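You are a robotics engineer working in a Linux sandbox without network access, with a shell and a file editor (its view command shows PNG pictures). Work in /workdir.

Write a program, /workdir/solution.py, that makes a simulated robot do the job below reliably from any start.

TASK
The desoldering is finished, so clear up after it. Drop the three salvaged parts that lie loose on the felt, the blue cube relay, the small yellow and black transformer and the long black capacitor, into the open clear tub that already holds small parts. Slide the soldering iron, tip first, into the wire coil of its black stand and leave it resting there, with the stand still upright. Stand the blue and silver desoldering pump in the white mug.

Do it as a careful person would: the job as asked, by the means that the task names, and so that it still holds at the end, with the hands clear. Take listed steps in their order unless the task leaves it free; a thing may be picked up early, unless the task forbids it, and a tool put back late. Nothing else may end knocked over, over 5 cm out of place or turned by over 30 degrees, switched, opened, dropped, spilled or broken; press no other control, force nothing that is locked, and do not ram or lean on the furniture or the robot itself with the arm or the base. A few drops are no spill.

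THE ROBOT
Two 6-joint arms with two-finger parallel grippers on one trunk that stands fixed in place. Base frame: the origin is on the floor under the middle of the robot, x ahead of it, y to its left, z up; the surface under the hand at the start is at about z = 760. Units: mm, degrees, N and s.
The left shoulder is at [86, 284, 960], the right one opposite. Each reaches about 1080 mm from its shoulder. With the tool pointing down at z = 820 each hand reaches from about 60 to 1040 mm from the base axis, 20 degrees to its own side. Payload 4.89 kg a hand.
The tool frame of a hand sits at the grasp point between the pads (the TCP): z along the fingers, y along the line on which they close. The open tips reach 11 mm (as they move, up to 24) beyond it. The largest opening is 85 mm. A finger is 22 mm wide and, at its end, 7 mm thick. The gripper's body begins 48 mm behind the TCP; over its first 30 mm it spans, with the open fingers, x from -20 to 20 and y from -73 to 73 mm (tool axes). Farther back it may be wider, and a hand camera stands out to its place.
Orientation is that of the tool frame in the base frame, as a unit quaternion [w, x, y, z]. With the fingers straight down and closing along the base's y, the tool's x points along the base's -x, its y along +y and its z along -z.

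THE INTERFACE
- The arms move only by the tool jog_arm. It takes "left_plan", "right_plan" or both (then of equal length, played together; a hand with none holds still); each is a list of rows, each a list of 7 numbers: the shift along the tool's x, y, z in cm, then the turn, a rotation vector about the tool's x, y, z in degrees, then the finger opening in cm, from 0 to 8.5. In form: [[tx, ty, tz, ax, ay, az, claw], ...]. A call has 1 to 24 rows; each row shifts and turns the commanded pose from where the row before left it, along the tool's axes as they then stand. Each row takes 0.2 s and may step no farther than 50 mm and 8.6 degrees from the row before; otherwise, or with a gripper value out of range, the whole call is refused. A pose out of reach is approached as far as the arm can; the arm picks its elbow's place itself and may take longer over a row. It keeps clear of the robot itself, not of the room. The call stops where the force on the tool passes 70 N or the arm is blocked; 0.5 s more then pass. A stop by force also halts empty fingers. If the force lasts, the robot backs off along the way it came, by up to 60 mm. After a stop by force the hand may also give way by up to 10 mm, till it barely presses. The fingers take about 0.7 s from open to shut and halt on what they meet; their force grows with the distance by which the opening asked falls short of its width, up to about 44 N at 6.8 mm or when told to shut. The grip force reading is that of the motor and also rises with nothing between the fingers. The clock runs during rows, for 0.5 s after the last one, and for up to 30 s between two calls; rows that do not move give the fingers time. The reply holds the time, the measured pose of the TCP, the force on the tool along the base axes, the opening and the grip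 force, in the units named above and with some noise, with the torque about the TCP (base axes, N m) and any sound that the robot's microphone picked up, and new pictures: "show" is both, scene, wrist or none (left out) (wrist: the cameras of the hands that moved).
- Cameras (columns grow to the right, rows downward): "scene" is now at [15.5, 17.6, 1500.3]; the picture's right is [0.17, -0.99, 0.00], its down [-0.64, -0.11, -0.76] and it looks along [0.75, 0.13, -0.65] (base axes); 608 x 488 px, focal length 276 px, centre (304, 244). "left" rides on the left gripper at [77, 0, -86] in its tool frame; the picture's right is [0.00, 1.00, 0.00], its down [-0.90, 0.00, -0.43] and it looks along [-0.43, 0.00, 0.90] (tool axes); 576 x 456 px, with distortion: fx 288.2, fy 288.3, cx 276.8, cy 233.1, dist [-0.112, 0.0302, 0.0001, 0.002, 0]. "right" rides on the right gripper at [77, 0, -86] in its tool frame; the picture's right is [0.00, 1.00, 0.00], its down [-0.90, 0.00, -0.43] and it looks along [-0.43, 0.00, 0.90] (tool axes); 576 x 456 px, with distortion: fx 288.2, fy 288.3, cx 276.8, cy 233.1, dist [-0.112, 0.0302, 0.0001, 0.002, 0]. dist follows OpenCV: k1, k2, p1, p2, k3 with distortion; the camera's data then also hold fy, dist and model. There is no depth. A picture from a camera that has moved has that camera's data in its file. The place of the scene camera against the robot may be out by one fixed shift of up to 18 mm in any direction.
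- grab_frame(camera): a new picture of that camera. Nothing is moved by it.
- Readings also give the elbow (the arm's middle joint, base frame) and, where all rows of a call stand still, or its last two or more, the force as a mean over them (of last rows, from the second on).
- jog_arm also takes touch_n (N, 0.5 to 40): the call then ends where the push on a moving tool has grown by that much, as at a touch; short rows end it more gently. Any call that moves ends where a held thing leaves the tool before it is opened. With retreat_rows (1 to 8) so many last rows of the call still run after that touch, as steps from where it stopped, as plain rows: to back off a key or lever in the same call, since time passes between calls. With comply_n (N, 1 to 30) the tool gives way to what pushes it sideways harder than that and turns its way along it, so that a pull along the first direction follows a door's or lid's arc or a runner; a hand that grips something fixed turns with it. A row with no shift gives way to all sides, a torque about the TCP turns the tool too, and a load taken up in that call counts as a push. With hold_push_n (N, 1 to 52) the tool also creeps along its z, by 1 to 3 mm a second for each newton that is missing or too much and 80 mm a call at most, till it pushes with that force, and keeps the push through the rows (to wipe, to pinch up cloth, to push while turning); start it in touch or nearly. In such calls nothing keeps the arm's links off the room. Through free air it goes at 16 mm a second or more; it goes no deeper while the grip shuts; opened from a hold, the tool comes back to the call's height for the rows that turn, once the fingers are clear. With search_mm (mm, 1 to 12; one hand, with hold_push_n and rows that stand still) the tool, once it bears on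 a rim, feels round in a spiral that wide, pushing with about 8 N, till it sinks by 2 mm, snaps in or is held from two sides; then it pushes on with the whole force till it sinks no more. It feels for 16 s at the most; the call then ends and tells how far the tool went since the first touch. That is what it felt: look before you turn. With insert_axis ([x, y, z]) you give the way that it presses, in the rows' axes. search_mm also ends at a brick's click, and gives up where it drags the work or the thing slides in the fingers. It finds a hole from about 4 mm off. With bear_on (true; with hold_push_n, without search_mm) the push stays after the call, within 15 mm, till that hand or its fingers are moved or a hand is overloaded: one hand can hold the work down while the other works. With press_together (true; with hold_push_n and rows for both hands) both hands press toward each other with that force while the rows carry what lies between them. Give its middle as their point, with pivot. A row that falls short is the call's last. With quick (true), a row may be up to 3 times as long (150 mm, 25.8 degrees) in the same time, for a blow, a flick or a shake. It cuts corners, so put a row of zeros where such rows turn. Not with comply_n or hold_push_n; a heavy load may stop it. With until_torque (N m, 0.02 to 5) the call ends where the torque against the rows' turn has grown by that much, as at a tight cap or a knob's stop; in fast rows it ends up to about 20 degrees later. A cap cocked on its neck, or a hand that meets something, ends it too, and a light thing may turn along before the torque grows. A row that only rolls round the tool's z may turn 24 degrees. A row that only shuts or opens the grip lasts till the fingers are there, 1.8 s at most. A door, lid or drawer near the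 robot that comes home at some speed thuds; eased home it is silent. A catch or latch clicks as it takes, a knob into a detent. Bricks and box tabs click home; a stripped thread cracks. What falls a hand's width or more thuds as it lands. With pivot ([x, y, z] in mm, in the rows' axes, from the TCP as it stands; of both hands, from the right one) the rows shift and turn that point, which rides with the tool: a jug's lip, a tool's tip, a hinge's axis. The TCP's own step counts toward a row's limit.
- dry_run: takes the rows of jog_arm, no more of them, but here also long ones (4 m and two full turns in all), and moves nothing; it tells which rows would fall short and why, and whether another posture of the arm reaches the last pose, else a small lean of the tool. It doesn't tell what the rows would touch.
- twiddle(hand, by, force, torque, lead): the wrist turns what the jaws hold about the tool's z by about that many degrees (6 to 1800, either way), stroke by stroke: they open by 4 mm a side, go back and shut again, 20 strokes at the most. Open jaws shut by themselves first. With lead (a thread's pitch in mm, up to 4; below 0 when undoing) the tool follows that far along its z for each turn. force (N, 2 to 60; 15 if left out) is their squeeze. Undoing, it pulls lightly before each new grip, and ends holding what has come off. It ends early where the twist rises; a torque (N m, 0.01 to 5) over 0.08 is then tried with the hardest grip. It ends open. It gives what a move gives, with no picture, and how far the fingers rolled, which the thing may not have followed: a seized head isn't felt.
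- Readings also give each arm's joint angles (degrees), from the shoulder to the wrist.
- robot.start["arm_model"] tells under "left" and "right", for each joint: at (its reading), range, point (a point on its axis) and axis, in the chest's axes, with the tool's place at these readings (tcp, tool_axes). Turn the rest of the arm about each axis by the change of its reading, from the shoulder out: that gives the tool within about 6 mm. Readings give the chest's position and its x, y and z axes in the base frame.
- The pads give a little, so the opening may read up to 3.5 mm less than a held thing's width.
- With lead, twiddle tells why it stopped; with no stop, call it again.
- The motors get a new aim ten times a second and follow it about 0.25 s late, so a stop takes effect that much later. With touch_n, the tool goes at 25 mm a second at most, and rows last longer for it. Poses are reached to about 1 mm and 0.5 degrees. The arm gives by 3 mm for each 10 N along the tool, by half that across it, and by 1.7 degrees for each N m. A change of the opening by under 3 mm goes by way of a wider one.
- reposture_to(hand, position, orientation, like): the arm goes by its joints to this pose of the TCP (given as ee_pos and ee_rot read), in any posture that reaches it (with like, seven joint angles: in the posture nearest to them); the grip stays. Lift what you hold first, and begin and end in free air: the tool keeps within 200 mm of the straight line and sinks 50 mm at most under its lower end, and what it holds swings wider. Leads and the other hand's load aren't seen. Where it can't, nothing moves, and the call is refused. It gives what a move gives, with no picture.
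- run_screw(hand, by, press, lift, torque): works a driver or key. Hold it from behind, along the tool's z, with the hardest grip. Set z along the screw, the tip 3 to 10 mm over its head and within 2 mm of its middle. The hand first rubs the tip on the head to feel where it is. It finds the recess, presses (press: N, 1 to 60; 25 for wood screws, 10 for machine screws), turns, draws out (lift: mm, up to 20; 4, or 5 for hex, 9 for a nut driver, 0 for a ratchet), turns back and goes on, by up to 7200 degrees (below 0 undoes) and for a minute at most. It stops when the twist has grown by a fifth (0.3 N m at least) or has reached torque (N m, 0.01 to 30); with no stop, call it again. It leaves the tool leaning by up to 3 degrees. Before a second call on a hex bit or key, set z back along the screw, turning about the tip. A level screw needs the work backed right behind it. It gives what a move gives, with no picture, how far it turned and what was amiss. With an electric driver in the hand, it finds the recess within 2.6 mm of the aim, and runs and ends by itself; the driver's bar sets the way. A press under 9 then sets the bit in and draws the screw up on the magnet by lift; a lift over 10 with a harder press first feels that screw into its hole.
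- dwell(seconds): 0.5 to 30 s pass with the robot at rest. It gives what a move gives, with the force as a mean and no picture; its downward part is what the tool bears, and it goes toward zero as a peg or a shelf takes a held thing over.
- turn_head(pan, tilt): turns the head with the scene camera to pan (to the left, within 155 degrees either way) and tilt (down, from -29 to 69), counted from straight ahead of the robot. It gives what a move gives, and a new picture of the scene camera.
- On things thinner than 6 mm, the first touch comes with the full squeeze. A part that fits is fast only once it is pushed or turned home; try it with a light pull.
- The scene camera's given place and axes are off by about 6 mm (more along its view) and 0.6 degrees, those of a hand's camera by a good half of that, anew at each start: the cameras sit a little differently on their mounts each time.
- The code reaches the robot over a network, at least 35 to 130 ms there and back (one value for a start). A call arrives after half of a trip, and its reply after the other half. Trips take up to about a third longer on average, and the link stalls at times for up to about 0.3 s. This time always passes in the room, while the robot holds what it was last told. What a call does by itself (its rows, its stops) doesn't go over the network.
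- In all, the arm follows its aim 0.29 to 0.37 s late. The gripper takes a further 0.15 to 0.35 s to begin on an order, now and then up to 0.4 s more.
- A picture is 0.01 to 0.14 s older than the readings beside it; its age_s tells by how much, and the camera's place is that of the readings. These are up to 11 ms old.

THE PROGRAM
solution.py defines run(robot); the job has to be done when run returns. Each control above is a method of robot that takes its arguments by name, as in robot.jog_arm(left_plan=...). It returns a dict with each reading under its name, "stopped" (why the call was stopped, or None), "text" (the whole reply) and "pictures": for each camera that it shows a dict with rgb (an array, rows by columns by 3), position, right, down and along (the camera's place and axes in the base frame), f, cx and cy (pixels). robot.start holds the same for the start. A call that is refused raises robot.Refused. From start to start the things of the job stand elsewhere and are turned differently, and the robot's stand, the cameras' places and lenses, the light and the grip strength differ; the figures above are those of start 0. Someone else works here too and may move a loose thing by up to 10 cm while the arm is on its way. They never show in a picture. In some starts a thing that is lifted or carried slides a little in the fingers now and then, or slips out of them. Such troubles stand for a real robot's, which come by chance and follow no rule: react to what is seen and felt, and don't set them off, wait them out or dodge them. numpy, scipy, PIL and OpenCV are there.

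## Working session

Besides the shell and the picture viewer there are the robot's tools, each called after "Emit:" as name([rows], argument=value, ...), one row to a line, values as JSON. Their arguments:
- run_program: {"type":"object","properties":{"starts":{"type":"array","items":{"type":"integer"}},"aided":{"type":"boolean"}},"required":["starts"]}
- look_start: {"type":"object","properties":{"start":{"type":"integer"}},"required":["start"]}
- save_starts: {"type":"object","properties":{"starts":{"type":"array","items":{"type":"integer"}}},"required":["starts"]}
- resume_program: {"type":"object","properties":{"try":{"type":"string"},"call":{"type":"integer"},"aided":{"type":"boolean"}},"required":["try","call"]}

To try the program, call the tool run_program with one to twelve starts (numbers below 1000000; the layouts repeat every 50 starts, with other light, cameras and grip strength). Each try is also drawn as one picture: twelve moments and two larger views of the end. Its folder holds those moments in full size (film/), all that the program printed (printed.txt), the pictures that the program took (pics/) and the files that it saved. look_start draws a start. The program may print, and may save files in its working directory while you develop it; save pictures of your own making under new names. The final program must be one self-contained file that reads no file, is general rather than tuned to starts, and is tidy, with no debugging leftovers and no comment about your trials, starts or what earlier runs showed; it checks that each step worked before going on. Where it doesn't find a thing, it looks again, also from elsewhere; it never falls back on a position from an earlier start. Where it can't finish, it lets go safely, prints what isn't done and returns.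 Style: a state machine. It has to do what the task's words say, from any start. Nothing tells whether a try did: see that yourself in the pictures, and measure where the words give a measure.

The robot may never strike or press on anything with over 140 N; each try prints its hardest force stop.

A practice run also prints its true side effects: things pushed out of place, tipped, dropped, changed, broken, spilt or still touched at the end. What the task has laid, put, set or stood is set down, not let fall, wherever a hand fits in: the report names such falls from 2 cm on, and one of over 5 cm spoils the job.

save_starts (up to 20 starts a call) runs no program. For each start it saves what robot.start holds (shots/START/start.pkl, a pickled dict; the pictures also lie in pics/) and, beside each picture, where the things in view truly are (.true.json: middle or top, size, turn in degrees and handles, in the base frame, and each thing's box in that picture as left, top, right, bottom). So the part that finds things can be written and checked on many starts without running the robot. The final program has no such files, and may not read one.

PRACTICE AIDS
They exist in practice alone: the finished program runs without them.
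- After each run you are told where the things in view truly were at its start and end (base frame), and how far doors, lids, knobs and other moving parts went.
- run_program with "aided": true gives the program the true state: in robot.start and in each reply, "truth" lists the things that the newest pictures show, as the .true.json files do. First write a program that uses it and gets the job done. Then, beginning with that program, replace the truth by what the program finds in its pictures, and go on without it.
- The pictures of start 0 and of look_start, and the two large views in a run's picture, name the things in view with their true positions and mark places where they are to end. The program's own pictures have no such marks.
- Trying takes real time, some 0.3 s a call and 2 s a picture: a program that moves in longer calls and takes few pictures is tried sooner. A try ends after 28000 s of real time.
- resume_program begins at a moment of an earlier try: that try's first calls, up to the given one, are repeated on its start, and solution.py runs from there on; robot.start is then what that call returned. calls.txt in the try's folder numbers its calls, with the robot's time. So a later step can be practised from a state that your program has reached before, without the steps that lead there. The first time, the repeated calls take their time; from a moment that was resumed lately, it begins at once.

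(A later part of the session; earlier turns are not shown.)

```bash
cd /workdir && cat src/e_robot.py src/f_bench.py
```

```text
# ---------------------------------------------------------------- moving and looking

PARK = {hand: shift(380, 400 * SIDE[hand], HIGH) @ downward(180) for hand in HANDS}
TRUNK = np.vstack([beads((0, 0, 1300), (0, 0, 1560), 130, 4)]
                  + [beads((30, y, 700), (30, y, 1180), 165, 7) for y in (-70, 70)])
SWING = np.array([1, 1, 1, 2, 2, 3])  # Degrees of each joint that move the hand about equally far.


class Body:
    """The robot, with moves that are checked against the room."""
    MARGIN, SNAG = 12.0, 6.0
    ALOFT = 135.0  # Above all loose things, wherever they may have been put.

    def __init__(self, robot):
        self.robot, self.state = robot, robot.start
        self.arms = {hand: Arm(hand) for hand in HANDS}
        self.claw = {hand: 85.0 for hand in HANDS}
        self.load = {hand: NOTHING for hand in HANDS}
        self.cord_ends = {hand: NOTHING for hand in HANDS}
        self.reserved = {hand: [] for hand in HANDS}
        self.mounts = {hand: inverse(self.tool(hand)) @ given_place(robot.start['pictures'][hand]) for hand in HANDS}
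        self.came = {hand: [] for hand in HANDS}
        self.room = Room()

    def tool(self, hand):
        w, x, y, z = self.state[hand + '_ee_rot']
        return pose(self.state[hand + '_ee_pos'], Rotation.from_quat([x, y, z, w]).as_matrix())

    def joints(self, hand):
        return np.delete(np.array(self.state[hand + '_joint angles'], float), 2)

    def width(self, hand):
        return self.state[hand + '_width']

    def hindered(self, hand):
        return np.linalg.norm(self.state[hand + '_contact_force']) > self.SNAG

    def view(self, hand, picture):
        return View(picture, hand, self.tool(hand), self.width(hand), self.mounts[hand])

    def look(self, hand):
        return self.view(hand, self.robot.grab_frame(camera=hand)['pictures'][hand])

    def balls(self, hand, q, extra):
        """The balls of the links and those given in the tool frame, for rows of joint angles."""
        T, links = self.arms[hand].forward(q)
        centres = extra[:, :3] @ T[:, :3, :3].transpose(0, 2, 1) + T[:, None, :3, 3]
        return links, np.dstack([centres, np.broadcast_to(extra[:, 3], centres.shape[:2])])

    def taken_by(self, hand, parked):
        """Balls, with room to spare, for an arm where it is or parks, and where it is about to go."""
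        arm = self.arms[hand]
        q = np.array([arm.joints(PARK[hand]) if parked else self.joints(hand), *map(arm.joints, self.reserved[hand])])
        opening = max(self.width(hand), 45.0)
        links, front = self.balls(hand, q, np.vstack([hand_balls(opening), finger_balls(opening)]))
        cords = [hanging(moved(T, self.cord_ends[hand])) for T in (self.tool(hand), *self.reserved[hand][:2])]
        return np.vstack([*links, *front, moved(self.tool(hand), self.load[hand]), *cords]) + (0, 0, 0, 18)

    def clearance(self, hand, q, opening=None, load=None, ignore=None, pads=True, parked=False):
        """For rows of joint angles, the free space around each ball of the arm, the hand and its load."""
        opening = self.width(hand) if opening is None else opening
        extra = [hand_balls(opening), self.load[hand] if load is None else load]
        links, front = self.balls(hand, q, np.vstack(extra + [finger_balls(opening)] * pads))
        rest = self.taken_by(OTHER[hand], parked)
        space = [self.room.clearance(links, rest) - 8, links[:, 10:, 2] - links[:, 10:, 3] - TABLE - 30,
                 self.room.clearance(front, np.vstack([rest, TRUNK]), ignore), front[..., 2] - front[..., 3] - TABLE]
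        camera = front[:, len(extra[0]) - 2:, None]
        space.append((np.linalg.norm(camera[..., :3] - links[:, None, 10:25, :3], axis=-1)
                      - camera[..., 3] - links[:, None, 10:25, 3]).min(-1))
        space += [links[:, -4:-3, 0] - 200, nearness(links[:, 20:], TRUNK)]
        return np.concatenate(space, 1)

    def judge(self, hand, poses, **how):
        """The clearance at each of these tool poses; far below zero where one is out of reach."""
        arm = self.arms[hand]
        q = arm.joints(np.asarray(poses))
        result = np.full(len(q), -999.0)
        reached = np.flatnonzero(arm.slack(q) > 0)
        for some in np.array_split(reached, len(reached) // 80 + 1):
            if len(some):
                result[some] = self.clearance(hand, q[some], **how).min(1)
        return result

    def rank(self, hand, costs, poses, least, count=1, **how):
        """The best (cost, index) of these rows of tool poses; tight room, tight joints and a long way cost more."""
        costs, poses, arm = np.asarray(costs, float), np.asarray(poses), self.arms[hand]
        q = arm.joints(poses)
        slack = arm.slack(q).min(1)
        way = np.abs((q[:, 0] - self.joints(hand)) / SWING).max(1)
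        costs = costs + np.maximum(14 - slack, 0) + way / 10
        order, best = [k for k in np.argsort(costs) if slack[k] > 2], []
        for first in range(0, len(order), 60):
            some = order[first:first + 60]
            if len(best) == count and best[-1][0] <= costs[some[0]]:
                break
            room = self.judge(hand, poses[some].reshape(-1, 4, 4), **how).reshape(len(some), -1).min(1)
            extra = np.interp(room - least, (0, 6, 15), (170, 18, 0))
            best += [(costs[k] + e, k) for k, e, r in zip(some, extra, room) if r >= least]
            best = sorted(best)[:count]
        return best

    def route(self, hand, goal, start=None, detours=500, **how):
        """A way to a tool pose, as straight legs of joint angles, or None. It is narrow only where its ends are."""
        arm, here = self.arms[hand], self.tool(hand) if start is None else start
        ends = np.array([arm.joints(here), arm.joints(goal)])
        if np.isnan(ends).any():
            return None
        first, last = self.clearance(hand, ends, **how) - 1.0
        balls = np.vstack([hand_balls(85), finger_balls(self.width(hand)), self.load[hand]])
        aloft = [max(TABLE + self.ALOFT - lowest(moved(T, balls)), 0) for T in (here, goal)]
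        rises = box((0, 40, 100, 180), (0, 40, 100, 180))
        rises = rises[np.argsort(rises.sum(1), kind='stable')]
        vias = [[arm.joints(shift(z=h) @ T) for h, T in zip(rise, (here, goal)) if h]
                for rise in (*rises + aloft, *rises)] + [self.came[hand][:0:-1], self.came[hand][::-1]]
        random = np.random.default_rng(int(self.state['time_s']))
        for spread in np.linspace(8, 45, detours):
            middles = [ends[0] + t * (ends[1] - ends[0]) for t in ((0.5,), (0.2, 0.8))[random.integers(2)]]
            jump = random.normal(0, spread, 6) * (0.6, 0.6, 0.6, 1, 1, 0.5) - (0, spread / 2, 0, 0, 0, 0)
            vias.append([np.clip(m + jump, arm.LOW, arm.HIGH) for m in middles])
        for widening, via in itertools.product((1.5, 0.0), vias):
            stops = np.array([ends[0], *via, ends[1]])
            if np.isnan(stops).any():
                continue
            legs = [np.linspace(a, b, int(np.abs((b - a) / SWING).max()) + 2) for a, b in zip(stops, stops[1:])]
            q = np.vstack(legs)
            gone = widening * np.arange(len(q))[:, None]
            needed = np.minimum(self.MARGIN, np.minimum(first + gone, last + gone[::-1]))
            if all((self.clearance(hand, q[::k], **how) >= needed[::k]).all() for k in (8, 1)):
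                return legs
        return None

    def jog(self, hand, poses, **options):
        """One call, with a row from each of these poses to the next. Returns why it stopped, or None."""
        rows = []
        for A, B in zip(poses, poses[1:]):
            D = inverse(A) @ B
            spin = Rotation.from_matrix(D[:3, :3]).as_rotvec(degrees=True)
            rows.append([float(v) for v in (*D[:3, 3] / 10, *spin, self.claw[hand] / 10)])
        self.state = self.robot.jog_arm(**{hand + '_plan': rows}, **options)
        return self.state['stopped']

    def follow(self, hand, poses, step, **options):
        """Jog through these poses, `step` mm a row at most. Returns why it stopped, or None."""
        stops = [poses[0]]
        for T, following in zip(poses[1:], list(poses[2:]) + [None]):
            distance, angle = (np.inf, 0) if following is None else gap(stops[-1], following)
            if distance > step or angle > min(8.0, step / 4):
                stops += list(between(stops[-1], T, step * 1.001, 8.01)[1:])
        for rows in np.array_split(np.arange(len(stops) - 1), (len(stops) - 2) // 24 + 1):
            stopped = self.jog(hand, stops[rows[0]:rows[-1] + 2], **options)
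            distance, angle = gap(self.tool(hand), stops[rows[-1] + 1])
            if stopped or self.hindered(hand) or distance > 8 or angle > 3:
                return stopped or f'the {hand} hand was held back'
        return None

    def slide(self, hand, goal, step=15.0, **options):
        """Go straight to a pose. Returns why the move stopped, or None."""
        return self.follow(hand, [self.tool(hand), goal], step, **options)

    def settle(self, hand, goal, step=15.0):
        """Take out what is left between the tool and a pose close by."""
        distance, angle = gap(self.tool(hand), goal)
        if distance > 0.8 or angle > 0.4:
            self.slide(hand, goal, step)

    def travel(self, hand, goal, step=36.0):
        """Go to a pose by a free way, slowly where that is narrow, and by a new way if the arm falls short."""
        for _ in range(3):
            legs = self.route(hand, goal)
            if legs is None:
                raise Trouble(f'no free way for the {hand} hand')
            self.came[hand] = [q[0] for q in legs]
            for q in legs:
                narrow = self.clearance(hand, q).min() < 22
                stopped = self.follow(hand, self.arms[hand].forward(q)[0], min(step, 20.0) if narrow else step)
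                if stopped:
                    break
            if self.hindered(hand):
                self.retrace(hand, np.vstack(legs))
                break
            if not stopped or self.state['stopped']:
                break
        if stopped:
            raise Trouble(stopped)

    def retrace(self, hand, q):
        """Something pushes or pulls at the hand: go back along the rows of joint angles that led here."""
        reached = np.argmin(np.abs((q - self.joints(hand)) / SWING).max(1))
        self.follow(hand, [self.tool(hand), *self.arms[hand].forward(q[reached::-1])[0]], 20.0)

    def visit(self, hand, poses, step=36.0, **how):
        """Travel to the first of these poses to which there is a free way. False if there is none."""
        for T in poses:
            if self.route(hand, T, **how):
                self.travel(hand, T, step)
                return True
        return False

    def soar(self, hand, T, height):
        """Go over a pose, as near to this height as the arm's reach and the room allow."""
        offsets = box((0, -60, -120), [0], TABLE + height - T[2, 3] - np.arange(0, 150, 30))
        poses = np.array([shift(*offset) @ T for offset in offsets])
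        best = self.rank(hand, -offsets @ (0.25, 0, 0.5), poses[:, None], 12, 4)
        self.visit(hand, [poses[k] for _, k in best], 24, detours=0)

    def set_claw(self, hand, opening):
        self.claw[hand] = float(np.clip(opening, 0, 85))
        self.state = self.robot.jog_arm(**{hand + '_plan': [[0] * 6 + [self.claw[hand] / 10]] * 2})

    def park(self, hand):
        if gap(self.tool(hand), PARK[hand])[0] > 10:
            self.travel(hand, PARK[hand])

    def gaze(self, hand, point, sights, distance):
        """Aim a camera at a point, as near to one of these lines of sight as the room allows. False if it can't."""
        offset = np.array([20.0, 0.0, distance])
        eye = self.mounts[hand][:3, 3]
        if not len(self.load[hand]) and self.claw[hand] < 85 and self.judge(hand, [self.tool(hand)], opening=85.0) > 5:
            self.set_claw(hand, 85)
        turns = np.array([downward(*angles) for angles in itertools.product(
            range(0, 360, 30), range(-45, 46, 15), range(-45, 46, 15))])
        off = np.degrees(np.arccos(np.clip(turns[:, :3, :3] @ unit(offset - eye) @ unit(sights).T, -1, 1))).min(1)
        poses = np.array([shift(*point) @ R @ shift(*-offset) for R in turns[off < 40]])
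        ray = beads(eye, offset - 70 * unit(offset - eye), -15, 12)
        best = self.rank(hand, off[off < 40], poses[:, None], 12, 4, load=np.vstack([self.load[hand], ray]))
        return self.visit(hand, [poses[k] for _, k in best])

class Bench:
    """Where the things were last known to be, and the looking that finds them."""

    def __init__(self, body):
        self.body, self.places, self.sure = body, {}, set()
        self.views, self.stand_views, self.recent, self.sweeps = [], [], collections.deque(maxlen=8), 0

    def note(self, model, T, views=()):
        """The thing is at T; these views showed it to have come there."""
        if model is STAND and views:
            self.stand_views = STAND.showing(views, T)
        self.places[model] = T
        self.sure.add(model)
        self.body.room.put(model, T)

    def take(self, model):
        """The thing has left its place in a hand."""
        self.sure.discard(model)
        self.body.room.take(model)

    def look(self, hand):
        self.recent.append(self.body.look(hand))
        return self.recent[-1]

    def survey(self):
        """Calibrate the cameras, map the bench and find the things: from above all that may stand there, then close."""
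        body = self.body
        views = [body.look(hand) for hand in HANDS]
        for hand in HANDS:
            body.park(hand)
            views.append(body.look(hand))
        for hand, side in SIDE.items():
            for T in (shift(790, side * 190, HIGH) @ downward(side * -45, 18),
                      shift(480, side * 250, HIGH) @ downward(180, 8)):
                body.travel(hand, T)
                views.append(body.look(hand))
            body.park(hand)
        body.room.carve(views)
        for hand, side in SIDE.items():
            for x, y, yaw, pitch in ((600, 60, -90, -10), (700, -20, 90, 15)):
                poses = np.array([shift(x - back, side * (y - over), 960 + up) @ downward(side * yaw, pitch)
                                  for up, over, back in box((0, 40, 80, 150), (0, 60, 120), (0, 80))])
                if body.visit(hand, poses[body.judge(hand, poses) > 25][:3]):
                    views.append(body.look(hand))
            body.park(hand)
        body.mounts = calibrate(views, body.mounts)
        body.room.carve(views)
        self.views = views
        for model in THINGS:
            self.search(model, views, BENCH)

    def sweep(self):
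        """Close views all over the bench, each time from another side."""
        body, views = self.body, []
        self.sweeps += 1
        for hand in HANDS:
            body.park(OTHER[hand])
            for x, y in ((520, 100), (520, 320), (800, 320), (800, 100)):
                if body.gaze(hand, (x, SIDE[hand] * y, TABLE), [heading(140 * self.sweeps) - 3 * UP], 260):
                    views.append(body.look(hand))
        return views

    def vacant(self, model, T):
        """Whether a part or a vessel at T would be neither in a vessel nor a piece of a larger thing."""
        point = apply(T, model.middle)[:2]
        if model in PARTS or model in (TUB, MUG):
            others = (TUB, MUG, STAND, IRON, PUMP) if model in PARTS else (TUB, MUG)
            for other in self.sure.intersection(others) - {model}:
                balls = moved(self.places[other], other.footing)
                if (np.linalg.norm(balls[:, :2] - point, axis=1) < balls[:, 3] + getattr(model, 'radius', 3)).any():
                    return False
        return True

    def search(self, model, views, area, strictness=1.0):
        """Find a thing in an area (x0, x1, y0, y1). Returns whether the views show it there."""
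        quality, T = model.find(views, area, lambda T: self.vacant(model, T)) if views else (0.0, None)
        self.sure.discard(model)
        if quality >= strictness * model.least:
            self.note(model, T, views)
        return model in self.sure

    def update(self, model, views):
        """Take a thing's place from new views, which may show it moved. Returns whether they show it."""
        place = self.places[model]
        quality, T = model.track(views, place)
        if quality < 1.5 * model.least:
            return self.search(model, views, around(apply(place, model.middle), 130))
        if model is STAND and gap(T, place)[0] < 7:  # It has not moved, so the earlier views add their sides.
            T, views = STAND.fit(self.stand_views + STAND.showing(views, T), T), []
        self.note(model, T, views)
        return True

    def review(self, views):
        """Follow the things that stand on the bench, where these views clearly show one of them shifted."""
        for model in self.sure & {TUB, MUG, STAND}:
            place = self.places[model]
            if views and model.track(views, place)[0] < 1.5 * model.least:
                quality, T = model.find(views, around(place[:3, 3], 120), lambda T: self.vacant(model, T))
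                if quality >= 1.5 * model.least and gap(T, place)[0] > 12 and gap(T, place)[1] < 60:
                    self.note(model, T, views)

    def glances(self, model, hands):
        """Ever more views of a thing's last place, from above and from the sides."""
        body, views = self.body, []
        point = np.r_[apply(self.places[model], model.middle)[:2], TABLE + 30]
        for hand in hands:
            if not len(body.load[OTHER[hand]]):
                body.park(OTHER[hand])
            for sight in (-UP, heading(50) - 1.5 * UP, heading(-50) - 1.5 * UP):
                if body.gaze(hand, point, [sight], 310 if model is STAND else 240):
                    views.append(self.look(hand))
                    yield views

    def locate(self, model, hands):
        """Make sure of a thing: about its last place, then with free hands all over the bench."""
        if model not in self.sure and model in self.places:
            area = around(apply(self.places[model], model.middle), 200)
            any(self.search(model, views, area) for views in self.glances(model, hands))
        if model not in self.sure and not any(len(load) for load in self.body.load.values()):
            self.search(model, self.sweep(), BENCH)
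        if model not in self.sure:
            raise Trouble(f'the {model.name} was not found')

    def share(self, colour, spots, without=None):
        """How much of a colour the nearest views show on the felt under these spots, with one thing left out."""
        spots = np.dstack([spots[..., :2], np.full(spots.shape[:2], TABLE + 3)])
        covered, known = 0, 1e-9
        for view in (*self.views, *self.recent):
            view = view.without(self.places[without], without.solids) if without else view
            weight = view.sample(view.seen, spots) * (200 / np.linalg.norm(view.eye - spots[0, 0])) ** 4
            covered, known = covered + weight * view.sample(view.grade(colour), spots), known + weight
        return covered / known

    def clutter(self, grips, width, opening):
        """For each grip, the share of the felt under the fingers that something else covers."""
        ys = np.linspace(width / 2 + 5, opening / 2 + 9, 6)
        tips = box(np.linspace(-13, 13, 7), np.r_[ys, -ys], [finger_reach(opening)])
        return ramp(self.share('any', np.array([apply(G, tips) for G in grips])), 0.3, 0.7).mean(1)

    def on_cord(self, model):
        """Whether something black runs up to a long thing from both sides."""
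        sides = np.array([box(np.arange(10, model.length), side * np.arange(17, 23), [0]) for side in (1, -1)])
        return ((self.share('black', apply(self.places[model], sides), model) > 0.8).sum(1) > 5).all()

    def aside(self, model):
        """A pose on bare felt for a long thing, close to where it was."""
        offsets = np.vstack([ring(radius, count=16) for radius in (45, 60, 80, 110)])
        poses = [shift(*offset) @ self.places[model] for offset in offsets]
        area = box(np.arange(-15, model.length + 15, 3), np.arange(-30, 31, 3), [0])
        covered = ramp(self.share('any', np.array([apply(T, area) for T in poses]), model), 0.3, 0.7).mean(1)
        to_iron = np.linalg.norm([(T - self.places[IRON])[:3, 3] for T in poses], axis=1)
        return poses[np.argmin(8000 * covered + np.linalg.norm(offsets, axis=1) - 0.5 * to_iron)]
```

```bash
cd /workdir && cat src/g_chores.py; cat dev/trace.py dev/tr.sh dev/sum.sh
```

```text
# ---------------------------------------------------------------- the chores

def pinch(point, R, width, opening):
    """The tool pose, turned like R, that closes on a point with the fingertips just off the felt."""
    tips = TABLE + 2.0 + 11.0 * abs(R[2, 0]) + (opening / 2 + 6.0) * abs(R[2, 1])
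    return shift(*point) @ R @ shift(z=(point[2] - tips) / -R[2, 2] - finger_reach(width))


class Chore:
    """One thing and its target. Each kind of chore gives these figures:

    width, narrowest, opening, loosen: the fingers' gap on the thing, its least, the gap before it, the play after it
    choices, lift, step_over: how many grips to weigh, the first rise, the rise of fingertips that met something
    stops: the distances from the seat at which to look again on the way in
    beyond, touch, slack: how far past the seat to feel, with what force, and how far short of it will do
    spread: the distance from the target's middle within which the thing may lie in it
    """
    touch = 2.2

    def passage(self, seat, way_out, place):
        """The tool's poses before, at and after the seat in a target at `place`."""
        return [shift(*self.stops[0] * way_out) @ seat, seat, self.retreat(seat, way_out)]

    def arrived(self, short, met):
        """Whether the thing is in its target, this far short of the seat and having met something or not."""
        return short < self.slack

    def over_target(self, places):
        """Whether the thing was last known to be at or over its target."""
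        offset = apply(places[self.thing], self.thing.middle) - places[self.target][:3, 3]
        return np.hypot(*offset[:2]) < self.spread


class PartChore(Chore):
    """A loose part goes into the tub, to its own side of it if there is room."""
    target, spread, lift, loosen, step_over = TUB, 50.0, 60.0, 8.0, 3.0
    stops, slack, beyond, choices = (70.0,), 25.0, 0.0, 1

    def __init__(self, thing, width, turns, rolls, side):
        self.thing, self.text, self.turns, self.rolls = thing, f'the {thing.name} into the tub', turns, rolls
        self.width, self.narrowest, self.opening = width, width - 6, width + 16
        self.spots = ((0, 12 * heading(side)), (8, np.zeros(3)))
        self.leans = [((abs(pitch) + abs(roll)) / 3, downward(yaw, pitch, roll))
                      for yaw, pitch, roll in box(range(0, 360, 20), range(-36, 37, 12), (0, -12, 12, -24, 24))]

    def grips(self, T):
        """Pairs (cost, tool pose) for taking the thing where it lies."""
        point = apply(T, self.thing.middle)
        return [(max(pitch / 3, -pitch / 1.5) + abs(skew) + 1.5 * abs(roll),
                 pinch(point, downward(yaw_of(T) + yaw + skew, pitch, roll), self.width, self.opening))
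                for yaw, skew, pitch, roll in box(self.turns, range(-30, 31, 10), range(-24, 49, 8), self.rolls)]

    def seats(self, place, hold):
        """Triples (cost, tool pose at the end, way out) for bringing the thing to a target at `place`."""
        back = shift(*-apply(hold, self.thing.middle))
        return [(cost + extra + (height - 27) * 1.2,
                 shift(*place[:3, 3] + spot + height * UP + (62 - height) * R[:3, 2] * (1, 1, 0)) @ R @ back,
                 unit(UP - R[:3, 2]))
                for cost, R in self.leans for extra, spot in self.spots for height in (27, 36, 46)]

    def retreat(self, seat, way_out):
        return shift(*self.stops[0] * way_out) @ seat


class RodChore(Chore):
    """A long tool is taken from above, with the fingers slanted towards its front end."""
    opening, spread, lift, loosen, step_over, choices = 36.0, 160.0, 110.0, 20.0, 5.0, 20

    def grips(self, T):
        grips = []
        for cost, station, most in self.stations:
            point = apply(T, (station, 0, 0))
            grips += [(cost + (most - slant) / 3, pinch(point, downward(yaw_of(T) + 180, slant), self.width, 0))
                      for slant in range(most, -16, -12)]
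            grips += [(cost + 14 + (most - slant) / 3, pinch(point, downward(yaw_of(T), -slant), self.width, 0))
                      for slant in (24, 12, 0, -12)]
        return grips

    def retreat(self, seat, way_out):
        return seat @ shift(z=-60)


class IronChore(RodChore):
    """The iron's seat is where its grip meets the collar; from there it is worked home, up to its white ring."""
    thing, target, text = IRON, STAND, 'the soldering iron into its stand'
    width, narrowest, stations = 18.5, 14.0, ((0, 132, 42), (3, 120, 42), (3, 145, 42))
    DEPTH, HOME, SAG, TWIST = 68.0, 17.0, 8.0, 12.0
    stops, slack, beyond, touch = (DEPTH + 24, 24.0), 12.0, 4.0, 1.5

    def seats(self, place, hold):
        """The grip is a close fit, and slides in freely at these angles about its axis."""
        coil = place @ COIL
        return [(abs(roll) / 6, coil @ shift(-self.DEPTH) @ turn(x=roll) @ inverse(hold), coil[:3, 0])
                for roll in (-67.5, -22.5, 22.5, 67.5)]

    def passage(self, seat, way_out, place):
        coil, home = place @ COIL, shift(*-self.HOME * way_out) @ seat
        twisted = [coil @ turn(x=angle) @ inverse(coil) @ seat for angle in (-self.TWIST, self.TWIST)]
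        return super().passage(seat, way_out, place) + [home, self.eased(seat, place), *twisted]

    def wiggles(self):
        """Runs of poses in the iron's own frame: at first still, then on a spiral with a growing twist."""
        k = np.maximum(np.arange(-5, 151), 0)
        radii, twists = 0.27 * np.sqrt(k), np.clip(k / 8 - 3, 0, self.TWIST) * np.sin(k * np.pi / 8)
        poses = [shift(0, r * np.cos(7 * r), r * np.sin(7 * r)) @ turn(x=a) for r, a in zip(radii, twists)]
        return list(np.reshape(poses, (-1, 6, 4, 4)))

    def eased(self, tool, place):
        """Short of home the iron has play in the coil, and falling through it would tip the light stand over."""
        edge = place @ COIL @ shift(z=-10)
        return edge @ shift(1, 0, -2) @ turn(y=self.SAG) @ inverse(edge) @ tool

    def rests(self, place):
        """Poses in which the thing may rest in a target at `place`."""
        return [place @ COIL @ shift(z=-sag / 4) @ turn(y=sag) @ shift(-self.DEPTH - sunk)
                for sunk, sag in ((self.HOME, 2), (self.HOME / 2, 3), (0, self.SAG / 2), (0, self.SAG))]


class PumpChore(RodChore):
    """The pump is stood on its nozzle, close to leaning on the mug's rim."""
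    thing, target, text = PUMP, MUG, 'the desoldering pump into the mug'
    width, narrowest, stations = 21.0, 6.0, ((0, 176, 54), (16, 121, 24))
    FLOOR, LEAN = 8.0, 12.0
    stops, slack, beyond = (112.0,), 12.0, 7.0

    def seats(self, place, hold):
        return [(abs(roll) / 6, place @ shift(z=self.FLOOR) @ turn(z=yaw) @ turn(y=self.LEAN - 90) @ turn(x=roll)
                 @ inverse(hold), UP) for yaw in range(0, 360, 15) for roll in (0, -40, 40)]

    def arrived(self, short, met):
        return met and short < self.slack

    def rests(self, place):
        """Poses in which the thing may rest in a target at `place`."""
        return [place @ turn(z=yaw) @ shift(24 - 87 * np.tan(np.radians(lean)), 0, self.FLOOR) @ turn(y=lean - 90)
                for lean in (12, 19, 26, 32) for yaw in range(0, 360, 12)]


class AsideChore(PumpChore):
    """A pump that lies on the iron's cord would roll away as the cord rises, so it is first laid beside it."""
    text = 'the desoldering pump off the cord'
# ---- dev tracing
import pickle, time, sys, functools
sys.path.insert(0,'/workdir/dev')
np.set_printoptions(precision=1,suppress=True,linewidth=200)
_LOG=[]; _JOG=[]; _F=open('trace.txt','w'); _T={}; _t0=time.time(); _J={}
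def _p(*a): print(f'[{time.time()-_t0:4.0f}|{_J["job"].body.state["time_s"]:5.1f}|c{_J.get("n",0)}]',*a,file=_F,flush=True)
_NAMES={'relay':'blue relay','transformer':'small yellow transformer','capacitor':'long black capacitor','iron':'soldering iron','pump':'blue desoldering pump','stand':'soldering iron stand','tub':'clear parts tub','mug':'mug'}
def _err(m,T):
    t=_T.get(_NAMES[m.name])
    if t is None or T is None or 'centre' not in t: return ''
    c=np.array(t['centre']); y=t['yaw']
    if m is MUG: c=c-19*heading(y)
    if m is STAND: c=c-13.5*heading(y+90)
    if m is CAPACITOR: y+=90
    mid={'iron':(120.5,0,0),'pump':(104,0,0)}.get(m.name,(0,0,0)); sym=getattr(m,'symmetry',1e-6)
    return 'err',np.r_[(apply(T,mid)-c)[:3 if m.name in('iron','pump') else 2],(yaw_of(T)-y+sym/2)%sym-sym/2],'tilt',t.get('tilt')
class _R:
    def __init__(s,r): s.r=r; s.start=r.start; s.Refused=r.Refused
    def __getattr__(s,n):
        def call(**k):
            _J['n']=_J.get('n',0)+1
            o=getattr(s.r,n)(**k)
            for t in o.get('truth') or []: _T[t['name']]=t
            if n=='grab_frame':
                b=_J['job'].body; h=k['camera']
                _LOG.append(dict(tag=_J.get('state'),hand=h,pic=o['pictures'][h],tool=b.tool(h),opening=b.width(h),truth=o.get('truth'),mount=b.mounts[h],call=_J['n'],hold=_J['job'].hold,chore=_J['job'].chore and _J['job'].chore.thing.name,holder=_J['job'].hand))
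            if n=='jog_arm':
                h='left' if 'left_plan' in k else 'right'; f=np.array(o[h+'_contact_force'])
                _JOG.append(dict(call=_J['n'],hand=h,rows=k[h+'_plan'],pos=o[h+'_ee_pos'],q=o[h+'_joint angles'],f=f,w=o[h+'_width'],stopped=o['stopped'],text=o['text']))
                snd=[l[-70:] for l in o['text'].split('\n') if 'sound' in l.lower() or 'heard' in l.lower() or 'out of reach' in l]
                if o['stopped'] or np.abs(f).max()>3.5 or snd or 'touch_n' in k: _p('  jog',h,np.array(o[h+'_ee_pos']),'F',f,'w',o[h+'_width'],(o['stopped'] or '')[:110],*snd)
            return o
        return call
def _wrap(cls,name,fmt):
    f=getattr(cls,name)
    @functools.wraps(f)
    def g(s,*a,**k):
        o=f(s,*a,**k); t=fmt(s,o,*a,**k)
        if t: _p('  '+name,*t)
        return o
    setattr(cls,name,g)
for _c in (Solid,Vessel):
    _wrap(_c,'find',lambda s,o,*a,**k:(s.name,f'{o[0]:.2f}',None if o[1] is None else np.r_[o[1][:2,3],yaw_of(o[1])],*_err(s,o[1])))
_wrap(Solid,'track',lambda s,o,*a,**k:(s.name,f'{o[0]:.2f}',*_err(s,o[1])))
_note=Bench.note
def _n2(s,m,T,*a):
    if m in s.places and m in (TUB,MUG,STAND) and gap(s.places[m],T)[0]>6: _p('  MOVED',m.name,T[:2,3]-s.places[m][:2,3],*_err(m,T))
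    if m is STAND and _J.get('state') in ('align','lower'): _p('  stand at',*_err(m,T))
    return _note(s,m,T,*a)
Bench.note=_n2
_wrap(Body,'soar',lambda s,o,h,T,*a:(s.tool(h)[:3,3],'from',T[:3,3]))
_wrap(Job,'carry',lambda s,o:('seat',s.seat[:3,3],'z',s.seat[:3,2]*10))
_wrap(Body,'set_claw',lambda s,o,h,w:(h,round(w),'->',s.width(h)) if w==0 else None)
_wrap(Body,'gaze',lambda s,o,h,p,*a,**k:(h,o,o and (s.tool(h)@s.mounts[h])[:3,3]-p))
_wrap(Job,'best_grip',lambda s,o:(o[0],o[1][:3,3],'yaw',round(yaw_of(o[1])),'pitch',round(np.degrees(np.arcsin(o[1][2,0]))),'roll',round(np.degrees(np.arcsin(o[1][2,1])))))
_wrap(Job,'measure_hold',lambda s,o,*a:('tip',s.hold[:3,3],'axis',np.degrees(np.arcsin(s.hold[2:3,0])),*_err(s.chore.thing,s.body.tool(s.hand)@s.hold)))
def _where():
    j=_J['job']; C=j.bench.places[STAND]@COIL; p=(inverse(C)@j.body.tool(j.hand)@j.hold@shift(68))[:3,3]; return np.array([68-p[0],p[1],p[2]])
_W=[]
_wrap(Body,'jog',lambda s,o,*a,**k:_W.append(_where()) if 'hold_push_n' in k else None)
_wrap(Job,'work_in',lambda s,o:(o.__name__,*[f'{w[0]:.0f}' for w in _W],'uv',_W[-1][1:],_W.clear() or ''))
_wrap(Job,'resting',lambda s,o,*a:(o,))
_wrap(Tool,'fit_free',lambda s,o,V,T,*a:(s.name,f'{s.quality(V,o,False):.2f}','moved',np.array(gap(o,T)),'elev',round(np.degrees(np.arcsin(o[2,0]))),*_err(s,o)))
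_lower=Job.lower
def _l(s):
    o=_lower(s)
    if s.chore.thing is IRON: _p('  touch at',_where())
    return o
_l.__name__='lower'; Job.lower=_l
def _state(name):
    f=getattr(Job,name)
    @functools.wraps(f)
    def g(s):
        _J['state']=name; _p(name.upper(),s.chore.thing.name if s.chore else '')
        try: return f(s)
        except Exception as e: _p('!!',repr(e)); raise
    setattr(Job,name,g)
for _n in 'begin overlook approach grasp set_aside hoist carry align lower work_in back_out release verify recover relocate set_down inspect finish'.split():
    if hasattr(Job,_n): _state(_n)
class _Stop(Exception): pass
def run(robot):
    job=_J['job']=Job(_R(robot))
    try:
        globals()['job']=job; exec(open('/workdir/dev/hook.py').read(),globals()); job.run()
    except _Stop: pass
    finally:
        _p('END'); pickle.dump(dict(log=_LOG,jog=_JOG,mounts=job.body.mounts,height=getattr(job.body.room,'height',None)),open('log.pkl','wb'))
#!/bin/bash
# tr.sh run from-pattern nlines
f=/workdir/runs/$1/trace.txt
n=$(grep -n -m1 -- "$2" $f | cut -d: -f1)
tail -n +$n $f | head -n $3 | sed -e 's/stopped in row \([0-9]*\) ([a-z]* hand): the force on the tool changed.*/TOUCH \1/' -e 's/^\[ *[0-9]*| *\([0-9]*\)\.[0-9]|\(c[0-9]*\)\]/\2/' -e 's/  */ /g' | cut -c1-140
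#!/bin/bash
# sum.sh run-glob : short summary of traced runs
for d in /workdir/runs/$1; do echo == $(basename $d); grep -E "soar|touch at|work_in |!!|MOVED|heard|sound|BACK_OUT|SET_DOWN|fit_free.* 0\.[0-5]" $d/trace.txt | sed -e 's/^\[ *[0-9]*| *\([0-9]*\)\.[0-9]|\(c[0-9]*\)\]/\2/' -e 's/  */ /g' | grep -v 'fit_free [a-z]* 0.[6-9]' | cut -c1-150; done
```

```bash
cd /workdir && cat src/h_job.py
```

```text
# ---------------------------------------------------------------- the state machine

class Job:
    """Each state is a method that does one step, checks it and returns the next state.

    The job:     begin -> choose -> (a chore -> choose) ... -> inspect -> choose -> finish
    A chore:     overlook -> approach -> grasp [-> hoist] -> carry -> align -> lower [-> work_in] -> release -> verify
    Making way:  overlook -> approach -> grasp -> set_aside -> set_down
    A setback:   [back_out ->] recover -> relocate, set_down, choose or finish
    """
    HOVER, TRIES = 85.0, 7
    TIGHTEST = -5.0  # The room's model has more than this to spare; it is used up only as a last resort.

    def __init__(self, robot):
        self.robot, self.body = robot, Body(robot)
        self.bench = Bench(self.body)
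        self.chores = [PartChore(RELAY, 16.0, (0, 90, 180, 270), (0, -8, 8, -16, 16), 0),
                       PartChore(TRANSFORMER, 15.0, (0, 90, 180, 270), (0, -8, 8), 120),
                       PartChore(CAPACITOR, 12.5, (0, 180), (0, -8, 8), 240), IronChore(), PumpChore()]
        self.done, self.setbacks, self.inspected = set(), collections.Counter(), False
        self.chore, self.hand, self.watchers, self.failed_grips = self.chores[0], 'left', [], []
        self.grip = self.hold = self.seat = self.way_out = None

    def run(self):
        state = self.begin
        while state:
            try:
                state = state()
            except (Trouble, self.robot.Refused) as trouble:
                print(f'{state.__name__}: {trouble}')
                state = None if state == self.finish else self.recover

    # -- planning

    def best_seat(self, hand, hold):
        """The best (cost, tool pose, way out) at the target for a thing held like this, or None."""
        chore, place = self.chore, self.bench.places[self.chore.target]
        seats = chore.seats(place, hold)
        poses = [chore.passage(T, out, place) for _, T, out in seats]
        best = self.body.rank(hand, [seat[0] for seat in seats], poses, self.TIGHTEST,
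                              opening=chore.width + chore.loosen, load=NOTHING, ignore=chore.thing, parked=True)
        return next(((cost, *seats[k][1:]) for cost, k in best), None)

    def entrance(self):
        """Choose the seat for the thing in the hand, and return the tool pose before it."""
        seat = self.best_seat(self.hand, self.hold)
        if not seat:
            raise Trouble(f'no room at the {self.chore.target.name}')
        _, self.seat, self.way_out = seat
        return self.drawn(self.seat, self.chore.stops[0])

    def best_grip(self):
        """The best (hand, tool pose) for taking the thing, with its target in mind."""
        chore = self.chore
        place = self.bench.places[chore.thing]
        costs, grips = zip(*chore.grips(place))
        costs = costs + 80 * self.bench.clutter(grips, chore.width, chore.opening)
        for failed in self.failed_grips:
            costs += [15 * (sum(gap(G, failed)) < 20) for G in grips]
        poses = [[G @ shift(z=-self.HOVER), G, shift(z=chore.lift) @ G] for G in grips]
        options, how = [], dict(opening=chore.opening, ignore=chore.thing, parked=True)
        for hand in HANDS:
            across = max(-SIDE[hand] * place[1, 3] - 150, 0) / 20
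            for cost, k in self.body.rank(hand, costs + across, poses, self.TIGHTEST, chore.choices, pads=False, **how):
                seat = self.best_seat(hand, inverse(grips[k]) @ place)
                if seat:
                    options.append((cost + seat[0], hand, k, shift(*chore.stops[0] * seat[2]) @ seat[1]))
        options.sort(key=lambda option: option[0])
        for detours, (_, hand, k, goal) in itertools.product((0, 300), options):
            load = moved(inverse(grips[k]) @ place, chore.thing.balls)
            if self.body.route(hand, goal, poses[k][2], detours, load=load, **how):
                return hand, grips[k]
        raise Trouble(f'no room to take the {chore.thing.name}')

    # -- what is in the hand

    def holding(self):
        return self.hold is not None and self.body.width(self.hand) > self.chore.narrowest

    def check_hold(self):
        if not self.holding():
            raise Trouble(f'the {self.chore.thing.name} is not in the hand')

    def set_hold(self, hold):
        self.hold = hold
        body, thing = self.body, self.chore.thing
        for carried, balls in ((body.load, thing.balls), (body.cord_ends, thing.cord_ends)):
            carried[self.hand] = NOTHING if hold is None else moved(hold, balls)

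    def measure_hold(self, views):
        """Take from the pictures how a long tool lies in the fingers now; a thin grip is off its axis."""
        chore = self.chore
        views = [view.without(self.bench.places[chore.target], chore.target.solids) for view in views]
        off = (chore.width - self.body.width(self.hand)) / 2
        offsets = (-off, off) if off > 2 else [0]
        self.set_hold(chore.thing.in_fingers(views, self.body.tool(self.hand), self.hold, offsets))

    def let_go(self):
        """Open the fingers just clear of the thing, and remember where it left them."""
        body, hand = self.body, self.hand
        if self.hold is not None:
            self.bench.places[self.chore.thing] = body.tool(hand) @ self.hold
        self.set_hold(None)
        body.set_claw(hand, max(body.width(hand), self.chore.width) + self.chore.loosen)

    def lay_down(self):
        """Lower the thing until it bears on something, and leave it there."""
        body, hand = self.body, self.hand
        height = lowest(moved(body.tool(hand), body.load[hand])) - TABLE
        body.slide(hand, shift(z=-height - 4) @ body.tool(hand), 4, touch_n=3)
        self.let_go()
        body.slide(hand, body.tool(hand) @ shift(z=-60))

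    def short(self):
        """How far the tool is from the seat, along the way in."""
        return dot(self.body.tool(self.hand)[:3, 3] - self.seat[:3, 3], self.way_out)

    def drawn(self, T, short):
        """A tool pose, slid along the way in until it is this far from the seat."""
        return shift(*(short - dot(T[:3, 3] - self.seat[:3, 3], self.way_out)) * self.way_out) @ T

    # -- checks by eye

    def watch(self):
        """New views from the watching cameras, without the fingers that work."""
        body, hand = self.body, self.hand
        fingers = finger_solids(body.width(hand))
        return [body.look(watcher).without(body.tool(hand), fingers) for watcher in self.watchers]

    def line_up(self, stop):
        """Look at the target and the thing, and correct until they are in line. False if that takes a new plan."""
        body, chore, hand = self.body, self.chore, self.hand
        for _ in range(4):
            views = self.watch()
            self.check_hold()
            if isinstance(chore, RodChore):
                self.measure_hold(views)
            views = [view.without(body.tool(hand) @ self.hold, chore.thing.solids) for view in views]
            in_view = chore.target.showing(views, self.bench.places[chore.target])
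            if in_view and not self.bench.update(chore.target, views):
                return False
            _, self.seat, self.way_out = min(chore.seats(self.bench.places[chore.target], self.hold),
                                             key=lambda seat: sum(gap(seat[1], self.seat)))
            goal = self.drawn(self.seat, stop)
            distance, angle = gap(body.tool(hand), goal)
            if distance > 25 or angle > 15:
                return False
            body.settle(hand, goal)
            if distance < 5 and angle < 3 or chore.target is TUB:
                return True
        return False

    def resting(self, views):
        """Whether the views show the target upright, and the thing in it or else gone from the felt."""
        chore, thing = self.chore, self.chore.thing
        if not self.bench.update(chore.target, views):
            return False
        place = self.bench.places[chore.target]
        if chore.target is TUB:
            return not self.bench.search(thing, views, around(place[:3, 3], 200), strictness=1.5)
        expected = max(chore.rests(place), key=lambda T: thing.quality(views, T, alone=False))
        T = thing.fit_free(views, expected)
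        if thing.quality(views, T, alone=False) < 0.45 or gap(T, expected)[0] > 25:
            return False
        self.bench.note(thing, T)
        return True

    def confirmed(self):
        """Whether the thing is seen to rest in its target, from one side or another."""
        return any(map(self.resting, self.bench.glances(self.chore.target, [self.hand, OTHER[self.hand]])))

    # -- states

    def begin(self):
        for hand in HANDS:
            T = self.body.tool(hand)
            self.body.slide(hand, shift(z=max(HIGH - T[2, 3], 1)) @ T, 36)
        self.bench.survey()
        if {IRON, PUMP} <= self.bench.sure and self.bench.on_cord(PUMP):
            self.chores.insert(len(PARTS), AsideChore())
        return self.choose

    def choose(self):
        if not self.bench.views:
            return self.begin
        left = [c for c in self.chores if c not in self.done and self.setbacks[c] < self.TRIES]
        if not left:
            return self.finish if self.inspected else self.inspect
        self.chore = left[0]
        return self.overlook if {self.chore.thing, self.chore.target} <= self.bench.sure else self.relocate

    def overlook(self):
        """Look down on the thing's place, to see that nothing has been put in the hand's way."""
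        self.hand, _ = self.best_grip()
        self.bench.review(next(self.bench.glances(self.chore.thing, [self.hand]), []))
        return self.approach

    def approach(self):
        """Hover over the thing, and follow it until the view from there agrees with the plan."""
        body, chore = self.body, self.chore
        for looks in range(6):
            hand, self.grip = self.best_grip()
            hover = self.grip @ shift(z=-self.HOVER)
            distance, angle = gap(body.tool(hand), hover)
            if looks and hand == self.hand and distance < 25 and angle < 25:
                body.slide(hand, hover)
                return self.grasp
            self.hand = hand
            body.park(OTHER[hand])
            body.set_claw(hand, chore.opening)
            body.travel(hand, hover)
            views = [self.bench.look(hand)]
            self.bench.review(views)
            if not self.bench.update(chore.thing, views):
                raise Trouble(f'the {chore.thing.name} is no longer there')
        raise Trouble(f'the {chore.thing.name} does not stay in one place')

    def grasp(self):
        """Close in by eye. What the fingertips meet in the last millimetres lies flat, and they close above it."""
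        body, chore, hand = self.body, self.chore, self.hand
        place = self.bench.places[chore.thing]
        hold = inverse(self.grip) @ place
        for height, options in ((32, {}), (0, dict(step=5, touch_n=4))):
            goal = place @ inverse(hold) @ shift(z=-height)
            met = body.slide(hand, goal, **options)
            if met and gap(body.tool(hand), goal)[0] > 6:
                raise Trouble(f'the fingers met something on the way to the {chore.thing.name}')
            quality, seen = chore.thing.track([body.look(hand)], place)
            if quality >= chore.thing.least and gap(seen, place)[0] < 6:
                place = seen if gap(seen, place)[1] < 5 else pose(seen[:3, 3], place[:3, :3])  # No room to turn here.
            elif height:
                raise Trouble(f'the {chore.thing.name} has moved')
        body.settle(hand, shift(z=chore.step_over if met else 0) @ place @ inverse(hold))
        body.set_claw(hand, 0)
        if not chore.narrowest < body.width(hand) < chore.width + 8:
            raise Trouble(f'the fingers did not close on the {chore.thing.name}')
        self.set_hold(inverse(body.tool(hand)) @ place)
        self.bench.take(chore.thing)
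        if body.slide(hand, shift(z=chore.lift) @ body.tool(hand)):
            raise Trouble(f'the {chore.thing.name} did not come up')
        self.check_hold()
        return {AsideChore: self.set_aside, IronChore: self.hoist}.get(type(chore), self.carry)

    def set_aside(self):
        self.chores.remove(self.chore)
        self.bench.places[self.chore.thing] = self.bench.aside(self.chore.thing)
        return self.set_down

    def hoist(self):
        """Cross the bench high up, so that the cord passes over the small things and does not sweep them along."""
        for T, height in ((self.body.tool(self.hand), 440), (self.entrance(), 380)):
            self.body.soar(self.hand, T, height)
            self.check_hold()
        return self.carry

    def carry(self):
        """Bring the thing before its target."""
        self.body.park(OTHER[self.hand])
        self.body.travel(self.hand, self.entrance(), 24)
        self.check_hold()
        return self.align

    def align(self):
        """Have the free hand watch a long tool from the side, and line the thing up before its target."""
        body, chore, hand = self.body, self.chore, self.hand
        self.watchers = [hand]
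        if isinstance(chore, RodChore):
            across, point = self.seat[:3, 1], (body.tool(hand) @ self.hold)[:3, 3] - 20 * self.way_out
            body.reserved[hand] = chore.passage(self.seat, self.way_out, self.bench.places[chore.target])
            sides, all_round = np.array([across, -across]) - 0.7 * UP, ring(1, -0.8, 12)
            if any(body.gaze(OTHER[hand], point, sights, distance)
                   for sights, distance in ((sides, 170), (sides, 240), (all_round, 300), (all_round, 390))):
                self.watchers.append(OTHER[hand])
            body.reserved[hand] = []
        if not self.line_up(chore.stops[0]):
            raise Trouble(f'the {chore.thing.name} is not in line with the {chore.target.name}')
        return self.lower

    def lower(self):
        """Go in, looking again on the way where the fit is close, and the last bit by feel."""
        body, chore, hand = self.body, self.chore, self.hand
        for stop in chore.stops[1:]:
            if body.slide(hand, self.drawn(self.seat, stop), 5, touch_n=3) or not self.line_up(stop):
                return self.back_out
        body.slide(hand, self.drawn(self.seat, 14), 5, touch_n=3)
        met = body.slide(hand, self.drawn(self.seat, -chore.beyond), 1.2, touch_n=chore.touch)
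        self.check_hold()
        if not chore.arrived(self.short(), met):
            return self.back_out
        return self.work_in if chore.target is STAND else self.release

    def work_in(self):
        """Press the iron in lightly, and wiggle it ever more widely wherever it does not sink."""
        body, chore, hand = self.body, self.chore, self.hand
        centre, wiggles = body.tool(hand), chore.wiggles()
        while wiggles and self.short() > -chore.HOME - 8:
            before = self.short()
            poses = self.drawn(centre, before) @ self.hold @ wiggles.pop(0) @ inverse(self.hold)
            body.jog(hand, [body.tool(hand), *poses], hold_push_n=2.0, insert_axis=(-self.hold[:3, 0]).tolist())
            self.check_hold()
            if self.short() < before - 1.0:
                centre, wiggles = body.tool(hand), chore.wiggles()
            elif self.short() < 4 - chore.HOME:
                return self.release
        if wiggles or self.short() > 4:
            return self.back_out
        if self.short() > -6:
            body.slide(hand, chore.eased(self.drawn(centre, self.short()), self.bench.places[STAND]), 4)
        return self.release

    def back_out(self):
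        self.check_hold()
        self.body.slide(self.hand, self.drawn(self.body.tool(self.hand), self.chore.stops[0]), 5)
        raise Trouble(f'the {self.chore.thing.name} did not come to bear in the {self.chore.target.name}')

    def release(self):
        body, chore, hand = self.body, self.chore, self.hand
        self.let_go()
        if isinstance(chore, RodChore):
            body.room.put(chore.thing, self.bench.places[chore.thing])
        if body.slide(hand, chore.retreat(body.tool(hand), self.way_out)):
            raise Trouble(f'the hand did not come clear of the {chore.thing.name}')
        return self.verify

    def verify(self):
        """Look at the thing in its target. A hand beside the iron rises clear of the cord before it turns."""
        views = self.watch()
        if self.chore.thing is IRON:
            self.body.park(OTHER[self.hand])
            self.body.soar(self.hand, self.body.tool(self.hand), 400)
        if not self.resting(views) and not self.confirmed():
            raise Trouble(f'the {self.chore.thing.name} is not seen in the {self.chore.target.name}')
        self.done.add(self.chore)
        return self.choose

    def recover(self):
        """Count the setback. Go on with what is in the hand, or free the hand and doubt the thing's place."""
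        body, chore, hand = self.body, self.chore, self.hand
        self.setbacks[chore] += 1
        body.reserved[hand] = []
        self.failed_grips += [self.grip] if self.grip is not None else []
        if self.setbacks[chore] > self.TRIES + 2:
            return self.finish
        if self.holding():
            self.bench.sure.discard(chore.target)
            afresh = self.setbacks[chore] % 4 == 0 or self.setbacks[chore] >= self.TRIES
            return self.set_down if afresh or isinstance(chore, AsideChore) else self.relocate
        self.let_go()
        if body.judge(hand, [body.tool(hand)])[0] < 40:
            body.slide(hand, body.tool(hand) @ shift(z=-60))
        self.bench.sure.discard(chore.thing)
        return self.choose

    def relocate(self):
        """Look again for whichever of the thing and its target is in doubt."""
        chore, bench, hands = self.chore, self.bench, [self.hand, OTHER[self.hand]]
        bench.locate(chore.target, hands[::-1] if self.holding() else hands)
        if self.holding():
            return self.carry
        if chore.thing in bench.places and chore.over_target(bench.places) and self.confirmed():
            self.done.add(chore)
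            return self.choose
        bench.locate(chore.thing, hands)
        return self.overlook

    def set_down(self):
        """Put the thing at its place on the felt, or below the hand if there is no way there."""
        self.body.visit(self.hand, [shift(z=50) @ self.bench.places[self.chore.thing] @ inverse(self.hold)], 24)
        self.lay_down()
        self.bench.update(self.chore.thing, [self.bench.look(self.hand)])
        return self.choose

    def inspect(self):
        """A last look at the long tools, which later work may have disturbed."""
        self.inspected = True
        for self.chore in [c for c in self.chores if c in self.done and isinstance(c, RodChore)]:
            if not self.confirmed():
                self.done.remove(self.chore)
                self.bench.sure.discard(self.chore.thing)
        return self.choose

    def finish(self):
        for chore in self.chores:
            if chore not in self.done:
                print('Not done:', chore.text)
        if self.holding():
            self.lay_down()
        for hand in HANDS:
            self.body.park(hand)
        return None


def run(robot):
    Job(robot).run()
```

```bash
cd /workdir && ls runs/047_start269 && cat runs/047_start269/printed.txt | tail -20; dev/tr.sh 047_start269 "BEGIN" 400 | grep -v "track\|set_claw" | sed -n 10,110p
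```

```text
calls.txt
film
film.png
log.pkl
pics
printed.txt
solution.py
trace.txt
carry: the relay is not in the hand
carry: the transformer is not in the hand
carry: the capacitor is not in the hand
c34 OVERLOOK relay
c34 best_grip left [459.3 116.7 786.5] yaw 27 pitch 0 roll 0
c35 gaze left True [ 11.9 23.2 336.2]
c36 find stand 0.64 [738.3 13.7 61.4] err [ 1.3 -0.4 178.4] tilt 0
c36 find mug 0.00 None
c36 find mug 0.00 None
c36 find tub 0.00 None
c36 find tub 0.00 None
c36 APPROACH relay
c36 best_grip left [459.3 116.7 786.5] yaw -153 pitch 0 roll 0
c40 find stand 0.00 None
c40 find mug 0.00 None
c40 find mug 0.00 None
c40 find tub 0.00 None
c40 find tub 0.00 None
c40 best_grip left [461.4 116.3 786.5] yaw -155 pitch 0 roll 0
c41 GRASP relay
c44 jog left [462. 114.4 788.6] F [ 1.4 -0.5 0. ] w 32.2 
c50 DROP [718.5 321.1 897.1]
c52 RECOVER relay
c54 RELOCATE relay
c56 gaze left True [ 1.5 -27.7 335.6]
c57 find tub 0.71 [749. 347. 0.] err [ 0. 0. -0.] tilt 0
c57 find relay 0.00 None
c57 resting True
c57 OVERLOOK transformer
c57 best_grip left [620. 227.3 787.8] yaw 90 pitch 8 roll 0
c59 gaze left True [ 16.6 -22.7 333.6]
c60 find stand 0.72 [738.6 15. 60. ] err [ 1.6 0.9 177. ] tilt 0
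c60 find mug 0.00 None
c60 find mug 0.00 None
c60 find tub 0.62 [749. 347. 0.] err [ 0. 0. -0.] tilt 0
c60 APPROACH transformer
c60 best_grip left [620. 227.3 787.8] yaw 90 pitch 8 roll 0
c64 find stand 0.00 None
c64 find mug 0.00 None
c64 find mug 0.00 None
c64 find tub 0.00 None
c64 find tub 0.00 None
c64 best_grip left [620. 226.5 787.8] yaw 90 pitch 8 roll 0
c65 GRASP transformer
c68 jog left [619.8 227.3 787.9] F [-0.4 -0.7 -0.5] w 31.7 
c74 DROP [718.9 317.3 896.6]
c76 RECOVER transformer
c78 RELOCATE transformer
c79 gaze left True [-12.9 -25.6 333.9]
c80 find tub 0.72 [749. 347. 0.] err [ 0. 0. -0.] tilt 0
c80 find transformer 0.00 None
c80 resting True
c80 OVERLOOK capacitor
c80 best_grip left [519.9 220. 786.5] yaw 180 pitch 0 roll 0
c82 gaze left True [ 2.3 -28.9 335.3]
c83 find stand 0.80 [723.5 25.6 2.2] err [-13.5 11.4 119.2] tilt 0
c83 find mug 0.00 None
c83 find mug 0.00 None
c83 find tub 0.50 [749. 347. 0.] err [ 0. 0. -0.] tilt 0
c83 APPROACH capacitor
c83 best_grip left [519.9 220. 786.5] yaw 180 pitch 0 roll 0
c88 find stand 0.00 None
c88 find mug 0.00 None
c88 find mug 0.00 None
c88 find tub 0.00 None
c88 find tub 0.00 None
c88 best_grip left [520.6 219.8 786.5] yaw 180 pitch 0 roll 0
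c89 GRASP capacitor
c92 jog left [521. 220.2 787.5] F [ 0. -1.6 -0.7] w 28.5 
c98 DROP [715.7 323.7 898. ]
c100 RECOVER capacitor
c102 RELOCATE capacitor
c104 gaze left True [ 2.6 -29.8 333.6]
c105 find tub 0.72 [749. 347. 0.] err [ 0. 0. -0.] tilt 0
c105 find capacitor 0.35 [798. 373. 116.4] err [ 32. 38. -76.6] tilt 91
c105 resting True
c105 OVERLOOK iron
c105 best_grip right [ 666.8 -249.8 787.5] yaw 96 pitch 42 roll 0
c107 gaze right True [-27.2 13.9 327.5]
c108 find mug 0.00 None
c108 find mug 0.00 None
c108 find tub 0.00 None
c108 find tub 0.00 None
c108 APPROACH iron
c108 best_grip right [ 666.8 -249.8 787.5] yaw 96 pitch 42 roll 0
c113 find stand 0.00 None
c113 find mug 0.00 None
c113 find mug 0.00 None
c113 find tub 0.00 None
c113 find tub 0.00 None
c113 best_grip right [ 666.7 -250.5 787.5] yaw 96 pitch 42 roll 0
c114 GRASP iron
c117 jog right [ 667.1 -251.5 788.1] F [ 0.4 1.3 -0.8] w 36.1 
c121 END
```

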